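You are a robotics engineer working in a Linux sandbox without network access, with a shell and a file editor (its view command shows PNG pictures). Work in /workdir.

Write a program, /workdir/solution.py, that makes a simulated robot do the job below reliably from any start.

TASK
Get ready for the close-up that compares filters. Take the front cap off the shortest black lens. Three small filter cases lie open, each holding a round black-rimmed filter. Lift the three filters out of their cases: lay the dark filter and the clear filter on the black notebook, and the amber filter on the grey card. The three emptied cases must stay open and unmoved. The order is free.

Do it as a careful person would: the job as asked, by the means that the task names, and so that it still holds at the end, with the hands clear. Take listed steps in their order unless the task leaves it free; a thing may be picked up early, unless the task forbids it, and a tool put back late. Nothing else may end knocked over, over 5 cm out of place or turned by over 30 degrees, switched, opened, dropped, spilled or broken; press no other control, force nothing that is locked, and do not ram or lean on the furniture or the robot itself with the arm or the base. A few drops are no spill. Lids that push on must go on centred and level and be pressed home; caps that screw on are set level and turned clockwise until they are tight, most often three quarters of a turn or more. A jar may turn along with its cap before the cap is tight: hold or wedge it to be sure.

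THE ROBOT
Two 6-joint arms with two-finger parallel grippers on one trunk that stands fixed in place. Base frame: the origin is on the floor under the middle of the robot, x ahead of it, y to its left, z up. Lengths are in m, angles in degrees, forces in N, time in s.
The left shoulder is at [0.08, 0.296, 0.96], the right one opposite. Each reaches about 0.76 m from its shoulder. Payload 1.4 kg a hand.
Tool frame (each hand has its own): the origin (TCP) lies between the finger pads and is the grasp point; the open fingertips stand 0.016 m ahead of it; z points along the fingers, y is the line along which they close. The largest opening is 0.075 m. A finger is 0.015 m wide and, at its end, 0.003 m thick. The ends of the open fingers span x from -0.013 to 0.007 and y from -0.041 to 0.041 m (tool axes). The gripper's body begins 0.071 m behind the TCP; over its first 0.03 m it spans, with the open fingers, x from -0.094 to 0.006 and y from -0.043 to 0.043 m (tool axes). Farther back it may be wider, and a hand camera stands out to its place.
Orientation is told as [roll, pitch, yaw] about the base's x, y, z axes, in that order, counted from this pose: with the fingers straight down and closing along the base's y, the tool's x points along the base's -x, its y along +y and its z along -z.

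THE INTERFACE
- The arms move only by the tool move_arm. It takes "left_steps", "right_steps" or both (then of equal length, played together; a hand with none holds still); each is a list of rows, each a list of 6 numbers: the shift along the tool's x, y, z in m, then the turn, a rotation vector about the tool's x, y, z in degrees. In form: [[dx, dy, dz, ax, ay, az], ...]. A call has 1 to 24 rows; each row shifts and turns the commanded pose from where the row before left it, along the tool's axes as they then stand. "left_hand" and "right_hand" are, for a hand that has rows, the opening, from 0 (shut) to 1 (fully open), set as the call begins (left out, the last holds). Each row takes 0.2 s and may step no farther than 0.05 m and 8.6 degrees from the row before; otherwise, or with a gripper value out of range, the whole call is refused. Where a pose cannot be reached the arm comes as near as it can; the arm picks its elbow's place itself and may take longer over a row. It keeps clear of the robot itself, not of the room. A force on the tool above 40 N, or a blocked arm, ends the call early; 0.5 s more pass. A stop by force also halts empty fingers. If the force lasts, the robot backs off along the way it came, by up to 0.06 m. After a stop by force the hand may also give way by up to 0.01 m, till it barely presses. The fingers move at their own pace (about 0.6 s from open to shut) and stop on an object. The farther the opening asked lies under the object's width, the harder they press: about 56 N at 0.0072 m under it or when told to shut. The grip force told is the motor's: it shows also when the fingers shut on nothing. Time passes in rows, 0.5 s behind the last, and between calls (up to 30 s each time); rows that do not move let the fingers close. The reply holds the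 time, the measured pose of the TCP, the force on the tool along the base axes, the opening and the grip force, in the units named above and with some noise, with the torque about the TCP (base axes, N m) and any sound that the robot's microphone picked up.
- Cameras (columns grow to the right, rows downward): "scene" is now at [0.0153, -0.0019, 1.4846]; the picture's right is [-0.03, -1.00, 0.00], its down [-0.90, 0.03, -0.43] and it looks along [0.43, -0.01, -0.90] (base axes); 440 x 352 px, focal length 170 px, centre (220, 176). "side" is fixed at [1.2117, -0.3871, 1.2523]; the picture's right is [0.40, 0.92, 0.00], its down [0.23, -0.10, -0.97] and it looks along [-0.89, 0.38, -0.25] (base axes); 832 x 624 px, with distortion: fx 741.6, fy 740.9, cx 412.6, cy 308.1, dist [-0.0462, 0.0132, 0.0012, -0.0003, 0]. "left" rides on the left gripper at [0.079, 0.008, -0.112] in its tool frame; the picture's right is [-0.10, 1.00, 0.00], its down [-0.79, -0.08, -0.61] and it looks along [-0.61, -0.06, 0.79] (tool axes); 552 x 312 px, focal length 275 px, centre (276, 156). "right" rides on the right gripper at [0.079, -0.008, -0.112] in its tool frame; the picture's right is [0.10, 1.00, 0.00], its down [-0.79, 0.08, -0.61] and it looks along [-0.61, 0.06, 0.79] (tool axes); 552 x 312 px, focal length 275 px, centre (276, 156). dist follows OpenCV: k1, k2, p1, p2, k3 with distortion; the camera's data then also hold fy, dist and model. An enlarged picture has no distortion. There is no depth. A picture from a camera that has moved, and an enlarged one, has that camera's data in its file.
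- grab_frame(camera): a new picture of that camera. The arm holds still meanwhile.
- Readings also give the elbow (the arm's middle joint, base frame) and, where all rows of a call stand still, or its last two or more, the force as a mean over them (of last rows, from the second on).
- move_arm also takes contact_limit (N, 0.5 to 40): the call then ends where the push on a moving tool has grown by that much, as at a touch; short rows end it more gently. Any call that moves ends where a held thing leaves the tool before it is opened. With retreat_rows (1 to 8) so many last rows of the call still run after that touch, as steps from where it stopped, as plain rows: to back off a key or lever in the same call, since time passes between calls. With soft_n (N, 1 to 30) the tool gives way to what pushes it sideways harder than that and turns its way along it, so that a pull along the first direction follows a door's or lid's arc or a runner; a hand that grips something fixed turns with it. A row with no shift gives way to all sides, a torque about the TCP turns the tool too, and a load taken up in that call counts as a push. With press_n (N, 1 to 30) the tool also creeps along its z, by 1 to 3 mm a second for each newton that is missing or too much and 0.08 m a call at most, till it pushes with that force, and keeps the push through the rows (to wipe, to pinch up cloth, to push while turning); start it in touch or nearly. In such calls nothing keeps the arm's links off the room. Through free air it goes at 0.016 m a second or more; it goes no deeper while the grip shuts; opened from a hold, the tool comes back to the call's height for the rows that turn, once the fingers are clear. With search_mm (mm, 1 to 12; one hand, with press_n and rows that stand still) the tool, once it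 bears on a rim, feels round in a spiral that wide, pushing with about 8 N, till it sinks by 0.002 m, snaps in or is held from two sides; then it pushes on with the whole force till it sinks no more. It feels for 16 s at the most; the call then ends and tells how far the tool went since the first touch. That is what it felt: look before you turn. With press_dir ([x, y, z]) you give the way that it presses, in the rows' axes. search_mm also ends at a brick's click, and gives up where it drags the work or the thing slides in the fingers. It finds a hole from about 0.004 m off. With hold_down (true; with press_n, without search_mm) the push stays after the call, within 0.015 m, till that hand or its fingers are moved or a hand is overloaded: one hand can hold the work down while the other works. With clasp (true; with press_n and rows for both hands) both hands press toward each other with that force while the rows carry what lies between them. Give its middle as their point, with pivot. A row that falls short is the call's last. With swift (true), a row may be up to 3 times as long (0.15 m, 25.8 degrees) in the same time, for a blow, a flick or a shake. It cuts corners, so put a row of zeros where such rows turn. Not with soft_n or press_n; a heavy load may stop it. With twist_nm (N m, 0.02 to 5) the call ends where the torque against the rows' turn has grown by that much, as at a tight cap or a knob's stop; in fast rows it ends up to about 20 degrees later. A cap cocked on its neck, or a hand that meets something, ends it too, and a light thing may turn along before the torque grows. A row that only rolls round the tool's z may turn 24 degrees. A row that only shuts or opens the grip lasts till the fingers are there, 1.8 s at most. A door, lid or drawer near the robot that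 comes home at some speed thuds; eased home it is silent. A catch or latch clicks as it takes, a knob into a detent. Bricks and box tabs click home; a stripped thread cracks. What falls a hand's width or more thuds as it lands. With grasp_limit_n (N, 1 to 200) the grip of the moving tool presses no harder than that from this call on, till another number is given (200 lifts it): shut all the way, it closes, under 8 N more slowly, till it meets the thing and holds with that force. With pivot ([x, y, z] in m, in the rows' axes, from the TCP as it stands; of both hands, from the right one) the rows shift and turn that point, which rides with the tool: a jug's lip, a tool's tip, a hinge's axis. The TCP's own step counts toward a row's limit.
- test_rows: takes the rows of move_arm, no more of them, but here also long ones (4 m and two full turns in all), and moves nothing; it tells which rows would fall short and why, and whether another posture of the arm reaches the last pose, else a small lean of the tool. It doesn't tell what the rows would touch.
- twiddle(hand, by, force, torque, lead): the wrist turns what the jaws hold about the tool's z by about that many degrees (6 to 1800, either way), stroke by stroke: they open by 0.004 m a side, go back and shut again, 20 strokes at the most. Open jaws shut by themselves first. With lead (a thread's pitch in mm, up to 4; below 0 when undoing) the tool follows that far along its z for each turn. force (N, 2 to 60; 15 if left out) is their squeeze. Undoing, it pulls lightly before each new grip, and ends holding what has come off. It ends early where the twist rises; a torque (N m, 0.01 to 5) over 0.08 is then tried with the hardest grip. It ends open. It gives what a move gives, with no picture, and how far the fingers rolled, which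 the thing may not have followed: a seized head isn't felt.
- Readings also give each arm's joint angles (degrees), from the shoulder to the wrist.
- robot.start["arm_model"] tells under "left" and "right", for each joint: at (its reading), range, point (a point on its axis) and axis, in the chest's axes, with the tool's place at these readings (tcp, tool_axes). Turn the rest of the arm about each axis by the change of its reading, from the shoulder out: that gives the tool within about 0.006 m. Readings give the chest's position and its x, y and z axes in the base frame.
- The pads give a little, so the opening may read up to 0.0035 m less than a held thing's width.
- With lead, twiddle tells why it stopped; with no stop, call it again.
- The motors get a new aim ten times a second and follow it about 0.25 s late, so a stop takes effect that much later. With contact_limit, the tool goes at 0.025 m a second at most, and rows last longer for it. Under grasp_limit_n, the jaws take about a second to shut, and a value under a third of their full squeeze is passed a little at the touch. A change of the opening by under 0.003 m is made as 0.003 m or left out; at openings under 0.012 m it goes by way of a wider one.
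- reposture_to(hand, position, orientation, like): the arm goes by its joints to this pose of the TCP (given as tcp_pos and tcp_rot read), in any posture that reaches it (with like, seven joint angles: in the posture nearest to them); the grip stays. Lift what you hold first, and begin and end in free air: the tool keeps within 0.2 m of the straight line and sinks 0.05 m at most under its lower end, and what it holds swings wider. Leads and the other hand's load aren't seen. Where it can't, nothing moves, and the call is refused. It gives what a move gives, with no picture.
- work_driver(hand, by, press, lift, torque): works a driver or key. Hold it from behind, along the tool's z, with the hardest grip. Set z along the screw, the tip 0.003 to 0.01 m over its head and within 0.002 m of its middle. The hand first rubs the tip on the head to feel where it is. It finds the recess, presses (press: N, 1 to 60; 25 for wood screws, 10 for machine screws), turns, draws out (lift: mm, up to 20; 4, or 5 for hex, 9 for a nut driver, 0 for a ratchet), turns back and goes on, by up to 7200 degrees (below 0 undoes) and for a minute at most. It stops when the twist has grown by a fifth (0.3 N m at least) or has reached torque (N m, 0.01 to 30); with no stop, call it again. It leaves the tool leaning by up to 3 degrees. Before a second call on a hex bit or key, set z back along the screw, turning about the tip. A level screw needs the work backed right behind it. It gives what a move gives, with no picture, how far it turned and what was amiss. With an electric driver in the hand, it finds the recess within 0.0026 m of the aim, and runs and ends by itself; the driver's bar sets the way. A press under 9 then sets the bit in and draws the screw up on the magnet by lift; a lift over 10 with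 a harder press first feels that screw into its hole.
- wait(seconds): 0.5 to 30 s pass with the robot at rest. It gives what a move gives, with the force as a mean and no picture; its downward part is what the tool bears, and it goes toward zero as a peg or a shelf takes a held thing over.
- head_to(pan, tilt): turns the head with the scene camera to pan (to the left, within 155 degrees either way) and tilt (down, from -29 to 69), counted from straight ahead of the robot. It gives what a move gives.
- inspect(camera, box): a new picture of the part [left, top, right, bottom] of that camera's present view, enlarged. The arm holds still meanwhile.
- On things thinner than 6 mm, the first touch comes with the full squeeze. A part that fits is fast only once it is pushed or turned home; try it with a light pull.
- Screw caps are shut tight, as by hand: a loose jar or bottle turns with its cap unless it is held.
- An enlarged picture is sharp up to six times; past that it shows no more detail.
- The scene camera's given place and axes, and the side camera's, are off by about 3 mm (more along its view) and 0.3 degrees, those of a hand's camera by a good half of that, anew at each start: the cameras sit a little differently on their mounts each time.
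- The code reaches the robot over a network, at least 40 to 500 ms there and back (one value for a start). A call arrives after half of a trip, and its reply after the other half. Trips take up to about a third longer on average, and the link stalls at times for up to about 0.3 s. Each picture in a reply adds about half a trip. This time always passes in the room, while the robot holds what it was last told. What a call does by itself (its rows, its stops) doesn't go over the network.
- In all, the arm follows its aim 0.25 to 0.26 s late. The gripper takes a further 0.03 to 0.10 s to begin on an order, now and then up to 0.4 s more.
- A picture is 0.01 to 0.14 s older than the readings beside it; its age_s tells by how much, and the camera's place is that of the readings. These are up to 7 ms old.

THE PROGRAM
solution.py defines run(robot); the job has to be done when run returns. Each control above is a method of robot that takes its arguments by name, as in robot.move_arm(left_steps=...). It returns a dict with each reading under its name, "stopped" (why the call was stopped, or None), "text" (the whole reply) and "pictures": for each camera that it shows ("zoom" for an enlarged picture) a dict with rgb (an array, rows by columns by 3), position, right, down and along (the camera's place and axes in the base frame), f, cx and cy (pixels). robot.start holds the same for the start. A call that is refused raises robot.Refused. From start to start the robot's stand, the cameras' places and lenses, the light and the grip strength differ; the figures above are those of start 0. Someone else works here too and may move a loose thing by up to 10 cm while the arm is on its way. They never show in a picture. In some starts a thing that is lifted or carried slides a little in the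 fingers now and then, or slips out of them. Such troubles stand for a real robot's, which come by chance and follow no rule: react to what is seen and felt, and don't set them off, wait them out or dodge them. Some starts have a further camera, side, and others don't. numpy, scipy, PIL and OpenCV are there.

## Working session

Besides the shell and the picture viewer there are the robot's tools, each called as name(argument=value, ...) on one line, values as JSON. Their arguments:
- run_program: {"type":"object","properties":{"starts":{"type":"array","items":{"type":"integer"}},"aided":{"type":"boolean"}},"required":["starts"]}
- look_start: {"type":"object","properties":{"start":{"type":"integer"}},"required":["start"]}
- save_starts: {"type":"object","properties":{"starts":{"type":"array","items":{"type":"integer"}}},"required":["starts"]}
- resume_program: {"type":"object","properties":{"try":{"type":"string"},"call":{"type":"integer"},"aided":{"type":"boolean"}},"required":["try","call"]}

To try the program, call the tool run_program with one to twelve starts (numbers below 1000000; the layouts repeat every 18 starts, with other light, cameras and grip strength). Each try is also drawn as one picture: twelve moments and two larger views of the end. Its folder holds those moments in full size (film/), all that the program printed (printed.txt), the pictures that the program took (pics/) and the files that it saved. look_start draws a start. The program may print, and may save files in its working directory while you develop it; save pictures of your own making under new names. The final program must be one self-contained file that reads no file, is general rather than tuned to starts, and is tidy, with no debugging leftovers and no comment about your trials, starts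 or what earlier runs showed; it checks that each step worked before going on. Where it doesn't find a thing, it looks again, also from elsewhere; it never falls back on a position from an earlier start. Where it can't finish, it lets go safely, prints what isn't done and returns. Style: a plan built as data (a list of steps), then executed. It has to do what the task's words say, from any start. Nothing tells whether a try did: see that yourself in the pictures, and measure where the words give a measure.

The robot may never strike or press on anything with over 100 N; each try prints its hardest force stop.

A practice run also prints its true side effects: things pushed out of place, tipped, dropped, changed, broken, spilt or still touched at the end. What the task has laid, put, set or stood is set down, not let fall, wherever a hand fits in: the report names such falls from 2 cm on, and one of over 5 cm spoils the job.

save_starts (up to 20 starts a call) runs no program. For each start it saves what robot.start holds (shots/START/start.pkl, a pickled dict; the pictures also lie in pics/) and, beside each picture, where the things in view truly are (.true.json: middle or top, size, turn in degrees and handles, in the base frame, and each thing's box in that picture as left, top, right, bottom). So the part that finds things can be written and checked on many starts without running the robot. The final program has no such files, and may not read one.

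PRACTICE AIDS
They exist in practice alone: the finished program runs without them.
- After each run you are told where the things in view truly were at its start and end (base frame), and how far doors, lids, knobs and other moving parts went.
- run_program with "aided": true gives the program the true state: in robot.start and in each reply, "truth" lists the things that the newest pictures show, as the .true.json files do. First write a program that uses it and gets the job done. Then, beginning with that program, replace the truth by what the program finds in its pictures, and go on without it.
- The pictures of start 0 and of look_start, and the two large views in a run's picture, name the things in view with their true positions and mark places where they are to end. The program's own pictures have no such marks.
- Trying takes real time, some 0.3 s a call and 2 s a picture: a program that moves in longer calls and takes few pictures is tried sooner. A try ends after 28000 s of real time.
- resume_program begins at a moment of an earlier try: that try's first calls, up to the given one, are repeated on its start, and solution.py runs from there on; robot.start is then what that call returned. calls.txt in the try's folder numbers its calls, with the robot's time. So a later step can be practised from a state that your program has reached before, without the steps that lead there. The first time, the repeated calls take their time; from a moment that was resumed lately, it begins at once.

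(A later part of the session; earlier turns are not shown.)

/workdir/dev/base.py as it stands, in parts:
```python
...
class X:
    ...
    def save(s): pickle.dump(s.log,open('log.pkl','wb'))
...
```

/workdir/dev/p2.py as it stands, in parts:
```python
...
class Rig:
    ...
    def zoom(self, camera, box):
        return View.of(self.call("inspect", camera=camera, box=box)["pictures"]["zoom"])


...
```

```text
truly, parts that move: standard lens focus ring turns from 0 (shut) to 110 (open) degrees: 0 at the start, 0 to 0.2 on the way, 0.1 at the end; 58mm UV filter case lid turns from 0 (shut) to 175 (open) degrees: 175 at the start, 175 to 175 on the way, 175 at the end; 58mm neutral density filter case lid turns from 0 (shut) to 175 (open) degrees: 175 at the start, 175 to 175 on the way, 175 at the end; 58mm warming filter case lid turns from 0 (shut) to 175 (open) degrees: 175 at the start, 175 to 175 on the way, 175 at the end; 77mm polarizing filter case lid turns from 0 (shut) to 175 (open) degrees: -0 at the start, -0 to -0 on the way, -0 at the end; 77mm polarizer ring turns from 0 (shut) to 360 (open) degrees: -0 at the start, -0 to -0 on the way, -0 at the end; standard prime focus switch slides from 0 (shut) to 4 (open) mm: 0 at the start, 0 to 0 on the way, 0 at the end; 58mm polarizing filter case lid turns from 0 (shut) to 175 (open) degrees: -0 at the start, -0 to -0 on the way, -0 at the end

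start 748: the program ran to its end; ended at 315 s after 196 calls; force stops 0; side effects: none; picture: runs/041_start748/film.png
truly, at the start (base frame, m): standard prime lens middle [0.48, -0.17, 0.936], turned -90.0 degrees; 58mm neutral density filter middle [0.511, 0.31, 0.907], turned 115.0 degrees; notebook middle [0.49, 0.05, 0.906], turned -90.0 degrees; 58mm UV filter middle [0.51, 0.21, 0.907], turned 55.0 degrees; 58mm warming filter middle [0.51, -0.27, 0.907], turned 115.0 degrees; plastic grey card middle [0.49, -0.39, 0.901], turned -90.0 degrees; standard prime rear cap middle [0.48, -0.17, 0.907], turned -90.0 degrees; standard lens focus ring middle [0.48, -0.17, 0.949], turned to 0.0 degrees (shut 0.0, open 110.0); standard prime front cap middle [0.48, -0.17, 0.965], turned -90.0 degrees; 58mm warming filter case middle [0.51, -0.27, 0.904], turned 90.0 degrees; 58mm UV filter case middle [0.51, 0.21, 0.904], turned 90.0 degrees; 58mm neutral density filter case middle [0.51, 0.31, 0.904], turned 90.0 degrees; 58mm warming filter case lid middle [0.589, -0.27, 0.905], turned to 175.0 degrees (shut 0.0, open 175.0); 58mm UV filter case lid middle [0.589, 0.21, 0.905], turned to 175.0 degrees (shut 0.0, open 175.0); 58mm neutral density filter case lid middle [0.589, 0.31, 0.905], turned to 175.0 degrees (shut 0.0, open 175.0)
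truly, at the end (base frame, m): standard prime lens middle [0.48, -0.17, 0.936], turned -90.0 degrees; 58mm neutral density filter middle [0.444, 0.066, 0.916], turned 43.0 degrees; notebook middle [0.49, 0.05, 0.906], turned -90.0 degrees; 58mm UV filter middle [0.514, 0.039, 0.916], turned 71.0 degrees; 58mm warming filter middle [0.487, -0.385, 0.905], turned 144.0 degrees; plastic grey card middle [0.49, -0.39, 0.901], turned -90.0 degrees; standard prime front cap middle [0.419, -0.236, 0.904], turned -169.0 degrees; 58mm neutral density filter case middle [0.51, 0.311, 0.904], turned 90.0 degrees; 58mm warming filter case middle [0.509, -0.271, 0.904], turned 90.0 degrees; standard lens focus ring middle [0.48, -0.17, 0.949], turned to 0.1 degrees (shut 0.0, open 110.0); 58mm neutral density filter case lid middle [0.589, 0.311, 0.905], turned to 175.0 degrees (shut 0.0, open 175.0); 58mm warming filter case lid middle [0.588, -0.271, 0.905], turned to 175.0 degrees (shut 0.0, open 175.0); 58mm UV filter case middle [0.511, 0.211, 0.904], turned 89.0 degrees; standard prime rear cap middle [0.48, -0.17, 0.907], turned -90.0 degrees
truly, parts that move: standard lens focus ring turns from 0 (shut) to 110 (open) degrees: 0 at the start, 0 to 0.2 on the way, 0.1 at the end; 58mm warming filter case lid turns from 0 (shut) to 175 (open) degrees: 175 at the start, 175 to 175 on the way, 175 at the end; 58mm UV filter case lid turns from 0 (shut) to 175 (open) degrees: 175 at the start, 175 to 175 on the way, 175 at the end; 58mm neutral density filter case lid turns from 0 (shut) to 175 (open) degrees: 175 at the start, 175 to 175 on the way, 175 at the end; 77mm polarizing filter case lid turns from 0 (shut) to 175 (open) degrees: -0 at the start, -0 to -0 on the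 way, -0 at the end; 77mm polarizer ring turns from 0 (shut) to 360 (open) degrees: -0 at the start, -0 to -0 on the way, -0 at the end; standard prime focus switch slides from 0 (shut) to 4 (open) mm: 0 at the start, 0 to 0 on the way, 0 at the end; 58mm polarizing filter case lid turns from 0 (shut) to 175 (open) degrees: -0 at the start, -0 to -0 on the way, -0 at the end
front cap: the right arm stopped: stopped in row 4 (right hand): the held thing left the tool; the commanded pose is now the measured one
dark filter: the left arm stopped: stopped in row 21 (left hand): the held thing left the tool; the commanded pose is now the measured one
dark filter: the left arm stopped: stopped in row 8 (left hand): the held thing left the tool; the commanded pose is now the measured one

start 849: the program ran to its end; ended at 333 s after 226 calls; force stops 0; side effects: none; picture: runs/041_start849/film.png
truly, at the start (base frame, m): standard prime lens middle [0.48, -0.12, 0.936], turned -90.0 degrees; 58mm neutral density filter middle [0.511, 0.36, 0.907], turned 115.0 degrees; notebook middle [0.49, 0.1, 0.906], turned -90.0 degrees; 58mm UV filter middle [0.51, 0.26, 0.907], turned 55.0 degrees; 58mm warming filter middle [0.51, -0.22, 0.907], turned 115.0 degrees; plastic grey card middle [0.49, -0.34, 0.901], turned -90.0 degrees; 58mm UV filter case middle [0.51, 0.26, 0.904], turned 90.0 degrees; 58mm warming filter case middle [0.51, -0.22, 0.904], turned 90.0 degrees; standard prime rear cap middle [0.48, -0.12, 0.907], turned -90.0 degrees; standard lens focus ring middle [0.48, -0.12, 0.949], turned to 0.0 degrees (shut 0.0, open 110.0); standard prime front cap middle [0.48, -0.12, 0.965], turned -90.0 degrees; 58mm neutral density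 filter case middle [0.51, 0.36, 0.904], turned 90.0 degrees; 58mm UV filter case lid middle [0.589, 0.26, 0.905], turned to 175.0 degrees (shut 0.0, open 175.0); 58mm warming filter case lid middle [0.589, -0.22, 0.905], turned to 175.0 degrees (shut 0.0, open 175.0); 58mm neutral density filter case lid middle [0.589, 0.36, 0.905], turned to 175.0 degrees (shut 0.0, open 175.0)
truly, at the end (base frame, m): standard prime lens middle [0.48, -0.121, 0.936], turned -90.0 degrees; 58mm neutral density filter middle [0.44, 0.108, 0.916], turned 44.0 degrees; notebook middle [0.49, 0.1, 0.906], turned -90.0 degrees; 58mm UV filter middle [0.522, 0.102, 0.916], turned 92.0 degrees; 58mm warming filter middle [0.495, -0.343, 0.905], turned 155.0 degrees; plastic grey card middle [0.49, -0.34, 0.901], turned -90.0 degrees; 58mm neutral density filter case middle [0.509, 0.361, 0.904], turned 90.0 degrees; 58mm UV filter case middle [0.51, 0.262, 0.904], turned 89.0 degrees; 58mm neutral density filter case lid middle [0.588, 0.36, 0.905], turned to 175.0 degrees (shut 0.0, open 175.0); standard prime front cap middle [0.415, -0.189, 0.904], turned -159.0 degrees; 58mm warming filter case middle [0.509, -0.22, 0.904], turned 90.0 degrees; 58mm UV filter case lid middle [0.589, 0.26, 0.905], turned to 175.0 degrees (shut 0.0, open 175.0)
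truly, parts that move: standard lens focus ring turns from 0 (shut) to 110 (open) degrees: 0 at the start, 0 to 0.1 on the way, 0 at the end; 58mm UV filter case lid turns from 0 (shut) to 175 (open) degrees: 175 at the start, 175 to 175 on the way, 175 at the end; 58mm warming filter case lid turns from 0 (shut) to 175 (open) degrees: 175 at the start, 175 to 175 on the way, 175 at the end; 58mm neutral density filter case lid turns from 0 (shut) to 175 (open) degrees: 175 at the start, 175 to 175 on the way, 175 at the end; 77mm polarizing filter case lid turns from 0 (shut) to 175 (open) degrees: -0 at the start, -0 to -0 on the way, -0 at the end; 77mm polarizer ring turns from 0 (shut) to 360 (open) degrees: -0 at the start, -0 to -0 on the way, -0 at the end; standard prime focus switch slides from 0 (shut) to 4 (open) mm: 0 at the start, 0 to 0 on the way, 0 at the end; wide lens focus ring turns from 0 (shut) to 110 (open) degrees: 0 at the start, 0 to 0 on the way, 0 at the end
clear filter: the left arm stopped: stopped in row 10 (left hand): the held thing left the tool; the commanded pose is now the measured one

start 950: the program ran to its end; ended at 301 s after 181 calls; force stops 0; side effects: none; picture: runs/041_start950/film.png
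truly, at the start (base frame, m): standard prime lens middle [0.53, -0.12, 0.936], turned -90.0 degrees; 58mm neutral density filter middle [0.561, 0.36, 0.907], turned 115.0 degrees; notebook middle [0.54, 0.1, 0.906], turned -90.0 degrees; 58mm UV filter middle [0.56, 0.26, 0.907], turned 55.0 degrees; 58mm warming filter middle [0.56, -0.22, 0.907], turned 115.0 degrees; plastic grey card middle [0.54, -0.34, 0.901], turned -90.0 degrees; 58mm UV filter case middle [0.56, 0.26, 0.904], turned 90.0 degrees; 58mm neutral density filter case middle [0.56, 0.36, 0.904], turned 90.0 degrees; 58mm warming filter case middle [0.56, -0.22, 0.904], turned 90.0 degrees; standard prime rear cap middle [0.53, -0.12, 0.907], turned -90.0 degrees; standard lens focus ring middle [0.53, -0.12, 0.949], turned to 0.0 degrees (shut 0.0, open 110.0); standard prime front cap middle [0.53, -0.12, 0.965], turned -90.0 degrees; 58mm UV filter case lid middle [0.639, 0.26, 0.905], turned to 175.0 degrees (shut 0.0, open 175.0); 58mm neutral density filter case lid middle [0.639, 0.36, 0.905], turned to 175.0 degrees (shut 0.0, open 175.0); 58mm warming filter case lid middle [0.639, -0.22, 0.905], turned to 175.0 degrees (shut 0.0, open 175.0)
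truly, at the end (base frame, m): standard prime lens middle [0.529, -0.12, 0.936], turned -90.0 degrees; 58mm neutral density filter middle [0.496, 0.105, 0.916], turned 43.0 degrees; notebook middle [0.54, 0.1, 0.906], turned -90.0 degrees; 58mm UV filter middle [0.571, 0.096, 0.916], turned 78.0 degrees; 58mm warming filter middle [0.539, -0.33, 0.905], turned 66.0 degrees; plastic grey card middle [0.54, -0.34, 0.901], turned -90.0 degrees; 58mm neutral density filter case middle [0.559, 0.361, 0.904], turned 90.0 degrees; standard prime front cap middle [0.453, -0.173, 0.904], turned -153.0 degrees; 58mm UV filter case middle [0.558, 0.259, 0.904], turned 90.0 degrees; 58mm neutral density filter case lid middle [0.638, 0.361, 0.905], turned to 175.0 degrees (shut 0.0, open 175.0); 58mm warming filter case middle [0.56, -0.218, 0.904], turned 90.0 degrees
truly, parts that move: standard lens focus ring turns from 0 (shut) to 110 (open) degrees: 0 at the start, 0 to 0.3 on the way, 0.3 at the end; 58mm UV filter case lid turns from 0 (shut) to 175 (open) degrees: 175 at the start, 175 to 175 on the way, 175 at the end; 58mm neutral density filter case lid turns from 0 (shut) to 175 (open) degrees: 175 at the start, 175 to 175 on the way, 175 at the end; 58mm warming filter case lid turns from 0 (shut) to 175 (open) degrees: 175 at the start, 175 to 175 on the way, 175 at the end; 77mm polarizing filter case lid turns from 0 (shut) to 175 (open) degrees: -0 at the start, -0 to -0 on the way, -0 at the end; 77mm polarizer ring turns from 0 (shut) to 360 (open) degrees: -0 at the start, -0 to -0 on the way, -0 at the end; standard prime focus switch slides from 0 (shut) to 4 (open) mm: 0 at the start, 0 to 0 on the way, 0 at the end; 58mm polarizing filter case lid turns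 from 0 (shut) to 175 (open) degrees: -0 at the start, -0 to -0 on the way, -0 at the end
amber filter: the right arm stopped: stopped in row 1 (right hand): the held thing left the tool; the commanded pose is now the measured one
clear filter: the left arm stopped: stopped in row 1 (left hand): the held thing left the tool; the commanded pose is now the measured one

start 1051: the program ran to its end; ended at 306 s after 215 calls; force stops 0; side effects: none; picture: runs/041_start1051/film.png
truly, at the start (base frame, m): standard prime lens middle [0.48, -0.17, 0.936], turned -90.0 degrees; 58mm neutral density filter middle [0.511, 0.31, 0.907], turned 115.0 degrees; notebook middle [0.49, 0.05, 0.906], turned -90.0 degrees; 58mm UV filter middle [0.51, 0.21, 0.907], turned 55.0 degrees; 58mm warming filter middle [0.51, -0.27, 0.907], turned 115.0 degrees; plastic grey card middle [0.49, -0.39, 0.901], turned -90.0 degrees; standard prime rear cap middle [0.48, -0.17, 0.907], turned -90.0 degrees; standard lens focus ring middle [0.48, -0.17, 0.949], turned to 0.0 degrees (shut 0.0, open 110.0); 58mm warming filter case middle [0.51, -0.27, 0.904], turned 90.0 degrees; standard prime front cap middle [0.48, -0.17, 0.965], turned -90.0 degrees; 58mm UV filter case middle [0.51, 0.21, 0.904], turned 90.0 degrees; 58mm neutral density filter case middle [0.51, 0.31, 0.904], turned 90.0 degrees; 58mm warming filter case lid middle [0.589, -0.27, 0.905], turned to 175.0 degrees (shut 0.0, open 175.0); 58mm UV filter case lid middle [0.589, 0.21, 0.905], turned to 175.0 degrees (shut 0.0, open 175.0); 58mm neutral density filter case lid middle [0.589, 0.31, 0.905], turned to 175.0 degrees (shut 0.0, open 175.0)
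truly, at the end (base frame, m): standard prime lens middle [0.48, -0.169, 0.936], turned -90.0 degrees; 58mm neutral density filter middle [0.443, 0.032, 0.916], turned 34.0 degrees; notebook middle [0.49, 0.05, 0.906], turned -90.0 degrees; 58mm UV filter middle [0.507, 0.068, 0.916], turned 73.0 degrees; 58mm warming filter middle [0.49, -0.387, 0.905], turned 144.0 degrees; plastic grey card middle [0.49, -0.39, 0.901], turned -90.0 degrees; 58mm neutral density filter case middle [0.509, 0.312, 0.904], turned 89.0 degrees; standard prime front cap middle [0.407, -0.219, 0.904], turned -159.0 degrees; 58mm warming filter case middle [0.51, -0.269, 0.904], turned 89.0 degrees; 58mm neutral density filter case lid middle [0.588, 0.311, 0.905], turned to 175.0 degrees (shut 0.0, open 175.0); 58mm UV filter case middle [0.51, 0.211, 0.904], turned 90.0 degrees; standard lens focus ring middle [0.48, -0.169, 0.949], turned to 0.4 degrees (shut 0.0, open 110.0); standard prime rear cap middle [0.48, -0.169, 0.907], turned -90.0 degrees; 58mm warming filter case lid middle [0.589, -0.269, 0.905], turned to 175.0 degrees (shut 0.0, open 175.0)
truly, parts that move: standard lens focus ring turns from 0 (shut) to 110 (open) degrees: 0 at the start, 0 to 0.4 on the way, 0.4 at the end; 58mm warming filter case lid turns from 0 (shut) to 175 (open) degrees: 175 at the start, 175 to 175 on the way, 175 at the end; 58mm UV filter case lid turns from 0 (shut) to 175 (open) degrees: 175 at the start, 175 to 175 on the way, 175 at the end; 58mm neutral density filter case lid turns from 0 (shut) to 175 (open) degrees: 175 at the start, 175 to 175 on the way, 175 at the end; 77mm polarizing filter case lid turns from 0 (shut) to 175 (open) degrees: -0 at the start, -0 to -0 on the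 way, -0 at the end; 77mm polarizer ring turns from 0 (shut) to 360 (open) degrees: -0 at the start, -0 to -0 on the way, -0 at the end; standard prime focus switch slides from 0 (shut) to 4 (open) mm: 0 at the start, 0 to 0 on the way, 0 at the end; 58mm polarizing filter case lid turns from 0 (shut) to 175 (open) degrees: -0 at the start, -0 to -0 on the way, -0 at the end

start 1152: the program ran to its end; ended at 348 s after 247 calls; force stops 0; side effects: none; picture: runs/041_start1152/film.png
truly, at the start (base frame, m): standard prime lens middle [0.48, -0.12, 0.936], turned -90.0 degrees; 58mm neutral density filter middle [0.511, 0.36, 0.907], turned 115.0 degrees; notebook middle [0.49, 0.1, 0.906], turned -90.0 degrees; 58mm UV filter middle [0.51, 0.26, 0.907], turned 55.0 degrees; 58mm warming filter middle [0.51, -0.22, 0.907], turned 115.0 degrees; plastic grey card middle [0.49, -0.34, 0.901], turned -90.0 degrees; 58mm UV filter case middle [0.51, 0.26, 0.904], turned 90.0 degrees; 58mm warming filter case middle [0.51, -0.22, 0.904], turned 90.0 degrees; standard prime rear cap middle [0.48, -0.12, 0.907], turned -90.0 degrees; standard lens focus ring middle [0.48, -0.12, 0.949], turned to 0.0 degrees (shut 0.0, open 110.0); standard prime front cap middle [0.48, -0.12, 0.965], turned -90.0 degrees; 58mm neutral density filter case middle [0.51, 0.36, 0.904], turned 90.0 degrees; 58mm UV filter case lid middle [0.589, 0.26, 0.905], turned to 175.0 degrees (shut 0.0, open 175.0); 58mm warming filter case lid middle [0.589, -0.22, 0.905], turned to 175.0 degrees (shut 0.0, open 175.0); 58mm neutral density filter case lid middle [0.589, 0.36, 0.905], turned to 175.0 degrees (shut 0.0, open 175.0)
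truly, at the end (base frame, m): standard prime lens middle [0.48, -0.12, 0.936], turned -90.0 degrees; 58mm neutral density filter middle [0.451, 0.112, 0.916], turned 41.0 degrees; notebook middle [0.49, 0.1, 0.906], turned -90.0 degrees; 58mm UV filter middle [0.519, 0.103, 0.916], turned 78.0 degrees; 58mm warming filter middle [0.489, -0.343, 0.905], turned 155.0 degrees; plastic grey card middle [0.49, -0.344, 0.901], turned -90.0 degrees; 58mm neutral density filter case middle [0.512, 0.361, 0.904], turned 88.0 degrees; 58mm UV filter case middle [0.509, 0.26, 0.904], turned 90.0 degrees; 58mm neutral density filter case lid middle [0.59, 0.358, 0.905], turned to 175.0 degrees (shut 0.0, open 175.0); standard prime front cap middle [0.407, -0.18, 0.904], turned -156.0 degrees; 58mm warming filter case middle [0.508, -0.221, 0.904], turned 91.0 degrees; 58mm UV filter case lid middle [0.588, 0.26, 0.905], turned to 175.0 degrees (shut 0.0, open 175.0)
truly, parts that move: standard lens focus ring turns from 0 (shut) to 110 (open) degrees: 0 at the start, 0 to 0.5 on the way, 0.4 at the end; 58mm UV filter case lid turns from 0 (shut) to 175 (open) degrees: 175 at the start, 175 to 175 on the way, 175 at the end; 58mm warming filter case lid turns from 0 (shut) to 175 (open) degrees: 175 at the start, 175 to 175 on the way, 175 at the end; 58mm neutral density filter case lid turns from 0 (shut) to 175 (open) degrees: 175 at the start, 175 to 175 on the way, 175 at the end; 77mm polarizing filter case lid turns from 0 (shut) to 175 (open) degrees: -0 at the start, -0 to -0 on the way, -0 at the end; 77mm polarizer ring turns from 0 (shut) to 360 (open) degrees: -0 at the start, -0 to -0 on the way, -0 at the end; standard prime focus switch slides from 0 (shut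) to 4 (open) mm: 0 at the start, 0 to 0 on the way, 0 at the end; 58mm polarizing filter case lid turns from 0 (shut) to 175 (open) degrees: -0 at the start, -0 to -0 on the way, -0 at the end
amber filter: the right arm stopped: stopped in row 6 (right hand): the held thing left the tool; the commanded pose is now the measured one
dark filter: the left arm stopped: stopped in row 6 (left hand): the held thing left the tool; the commanded pose is now the measured one
```

```bash
cd /workdir; md5sum solution.py; wc -l solution.py; ls runs | grep '^041' ; ls runs/041_start344 runs/041_start344/pics | head -120
```

```text
d79f54ca0f11ec1e4a12bcc0f478ebad  solution.py
1405 solution.py
041_start1051
041_start1152
041_start142
041_start243
041_start344
041_start41
041_start445
041_start546
041_start647
041_start748
041_start849
041_start950
runs/041_start344:
calls.txt
film
film.png
pics
printed.txt
solution.py

runs/041_start344/pics:
000_left.json
000_left.png
000_right.json
000_right.png
000_scene.json
000_scene.png
000_side.json
000_side.png
008_scene.json
008_scene.png
009_zoom.json
009_zoom.png
010_zoom.json
010_zoom.png
011_zoom.json
011_zoom.png
017_zoom.json
017_zoom.png
021_zoom.json
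021_zoom.png
023_zoom.json
023_zoom.png
026_zoom.json
026_zoom.png
034_zoom.json
034_zoom.png
040_zoom.json
040_zoom.png
043_zoom.json
043_zoom.png
045_zoom.json
045_zoom.png
048_zoom.json
048_zoom.png
050_zoom.json
050_zoom.png
052_zoom.json
052_zoom.png
055_zoom.json
055_zoom.png
057_zoom.json
057_zoom.png
059_zoom.json
059_zoom.png
062_zoom.json
062_zoom.png
102_scene.json
102_scene.png
103_zoom.json
103_zoom.png
104_zoom.json
104_zoom.png
105_zoom.json
105_zoom.png
109_zoom.json
109_zoom.png
113_zoom.json
113_zoom.png
115_zoom.json
115_zoom.png
122_zoom.json
122_zoom.png
139_right.json
139_right.png
147_scene.json
147_scene.png
148_zoom.json
148_zoom.png
149_zoom.json
149_zoom.png
150_zoom.json
150_zoom.png
154_zoom.json
154_zoom.png
157_zoom.json
157_zoom.png
159_zoom.json
159_zoom.png
167_zoom.json
167_zoom.png
176_left.json
176_left.png
184_scene.json
184_scene.png
185_zoom.json
185_zoom.png
186_zoom.json
186_zoom.png
187_zoom.json
187_zoom.png
191_zoom.json
191_zoom.png
194_zoom.json
194_zoom.png
199_zoom.json
199_zoom.png
206_zoom.json
206_zoom.png
209_zoom.json
209_zoom.png
211_zoom.json
211_zoom.png
214_zoom.json
214_zoom.png
221_zoom.json
221_zoom.png
235_left.json
235_left.png
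243_scene.json
243_scene.png
244_zoom.json
```

```bash
cd /workdir; ls runs/041_start344/film; cat > /tmp/mont.py <<'E'
import glob,sys
from PIL import Image, ImageDraw
starts=[41,142,243,344,445,546,647,748,849,950,1051,1152]
for k in range(3):
    rows=[]
    for s in starts[k*4:k*4+4]:
        fs=sorted(glob.glob(f'runs/041_start{s}/pics/*zoom.png'))
        sc=sorted(glob.glob(f'runs/041_start{s}/pics/*scene.png'))[-1]
        n=int(sc.split('/')[-1][:3])
        z=[f for f in fs if int(f.split('/')[-1][:3])>n]
        print(s,sc,[f.split('/')[-1] for f in z], Image.open(z[0]).size)
        rows.append((s,z[:3]))
    W,H=600,450
    M=Image.new('RGB',(W*3,H*4))
    for i,(s,z) in enumerate(rows):
        for j,f in enumerate(z):
            im=Image.open(f).convert('RGB'); im.thumbnail((W,H))
            ImageDraw.Draw(im).text((4,4),f'{s} {f.split("/")[-1]}',fill=(255,0,0))
            M.paste(im,(j*W,i*H))
    M.save(f'/tmp/end{k}.png')
E
python3 /tmp/mont.py; for d in runs/041_*; do echo "== $d"; cat $d/printed.txt | tail -5; done
```

```text
00_0s.png
01_18s.png
02_37s.png
03_62s.png
04_84s.png
05_105s.png
06_127s.png
07_153s.png
08_184s.png
09_220s.png
10_260s.png
11_292s.png
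41 runs/041_start41/pics/236_scene.png ['237_zoom.png', '238_zoom.png', '239_zoom.png'] (440, 352)
142 runs/041_start142/pics/274_scene.png ['275_zoom.png', '276_zoom.png', '277_zoom.png'] (440, 352)
243 runs/041_start243/pics/281_scene.png ['282_zoom.png', '283_zoom.png', '284_zoom.png'] (440, 352)
344 runs/041_start344/pics/243_scene.png ['244_zoom.png', '245_zoom.png', '246_zoom.png'] (440, 352)
445 runs/041_start445/pics/224_scene.png ['225_zoom.png', '226_zoom.png', '227_zoom.png'] (440, 352)
546 runs/041_start546/pics/282_scene.png ['283_zoom.png', '284_zoom.png', '285_zoom.png'] (440, 352)
647 runs/041_start647/pics/213_scene.png ['214_zoom.png', '215_zoom.png', '216_zoom.png'] (440, 352)
748 runs/041_start748/pics/226_scene.png ['227_zoom.png', '228_zoom.png', '229_zoom.png'] (440, 352)
849 runs/041_start849/pics/257_scene.png ['258_zoom.png', '259_zoom.png', '260_zoom.png'] (440, 352)
950 runs/041_start950/pics/211_scene.png ['212_zoom.png', '213_zoom.png', '214_zoom.png'] (440, 352)
1051 runs/041_start1051/pics/245_scene.png ['246_zoom.png', '247_zoom.png', '248_zoom.png'] (440, 352)
1152 runs/041_start1152/pics/279_scene.png ['280_zoom.png', '281_zoom.png', '282_zoom.png'] (440, 352)
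== runs/041_start1051
== runs/041_start1152
amber filter: the right arm stopped: stopped in row 6 (right hand): the held thing left the tool; the commanded pose is now the measured one
dark filter: the left arm stopped: stopped in row 6 (left hand): the held thing left the tool; the commanded pose is now the measured one
== runs/041_start142
clear filter: the left arm stopped: stopped in row 11 (left hand): the held thing left the tool; the commanded pose is now the measured one
dark filter: the left arm stopped: stopped in row 6 (left hand): the held thing left the tool; the commanded pose is now the measured one
== runs/041_start243
amber filter: the right arm stopped: stopped in row 6 (right hand): the held thing left the tool; the commanded pose is now the measured one
dark filter: the left arm stopped: stopped in row 12 (left hand): the held thing left the tool; the commanded pose is now the measured one
== runs/041_start344
== runs/041_start41
== runs/041_start445
== runs/041_start546
== runs/041_start647
== runs/041_start748
front cap: the right arm stopped: stopped in row 4 (right hand): the held thing left the tool; the commanded pose is now the measured one
dark filter: the left arm stopped: stopped in row 21 (left hand): the held thing left the tool; the commanded pose is now the measured one
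dark filter: the left arm stopped: stopped in row 8 (left hand): the held thing left the tool; the commanded pose is now the measured one
== runs/041_start849
clear filter: the left arm stopped: stopped in row 10 (left hand): the held thing left the tool; the commanded pose is now the measured one
== runs/041_start950
amber filter: the right arm stopped: stopped in row 1 (right hand): the held thing left the tool; the commanded pose is now the measured one
clear filter: the left arm stopped: stopped in row 1 (left hand): the held thing left the tool; the commanded pose is now the measured one
```

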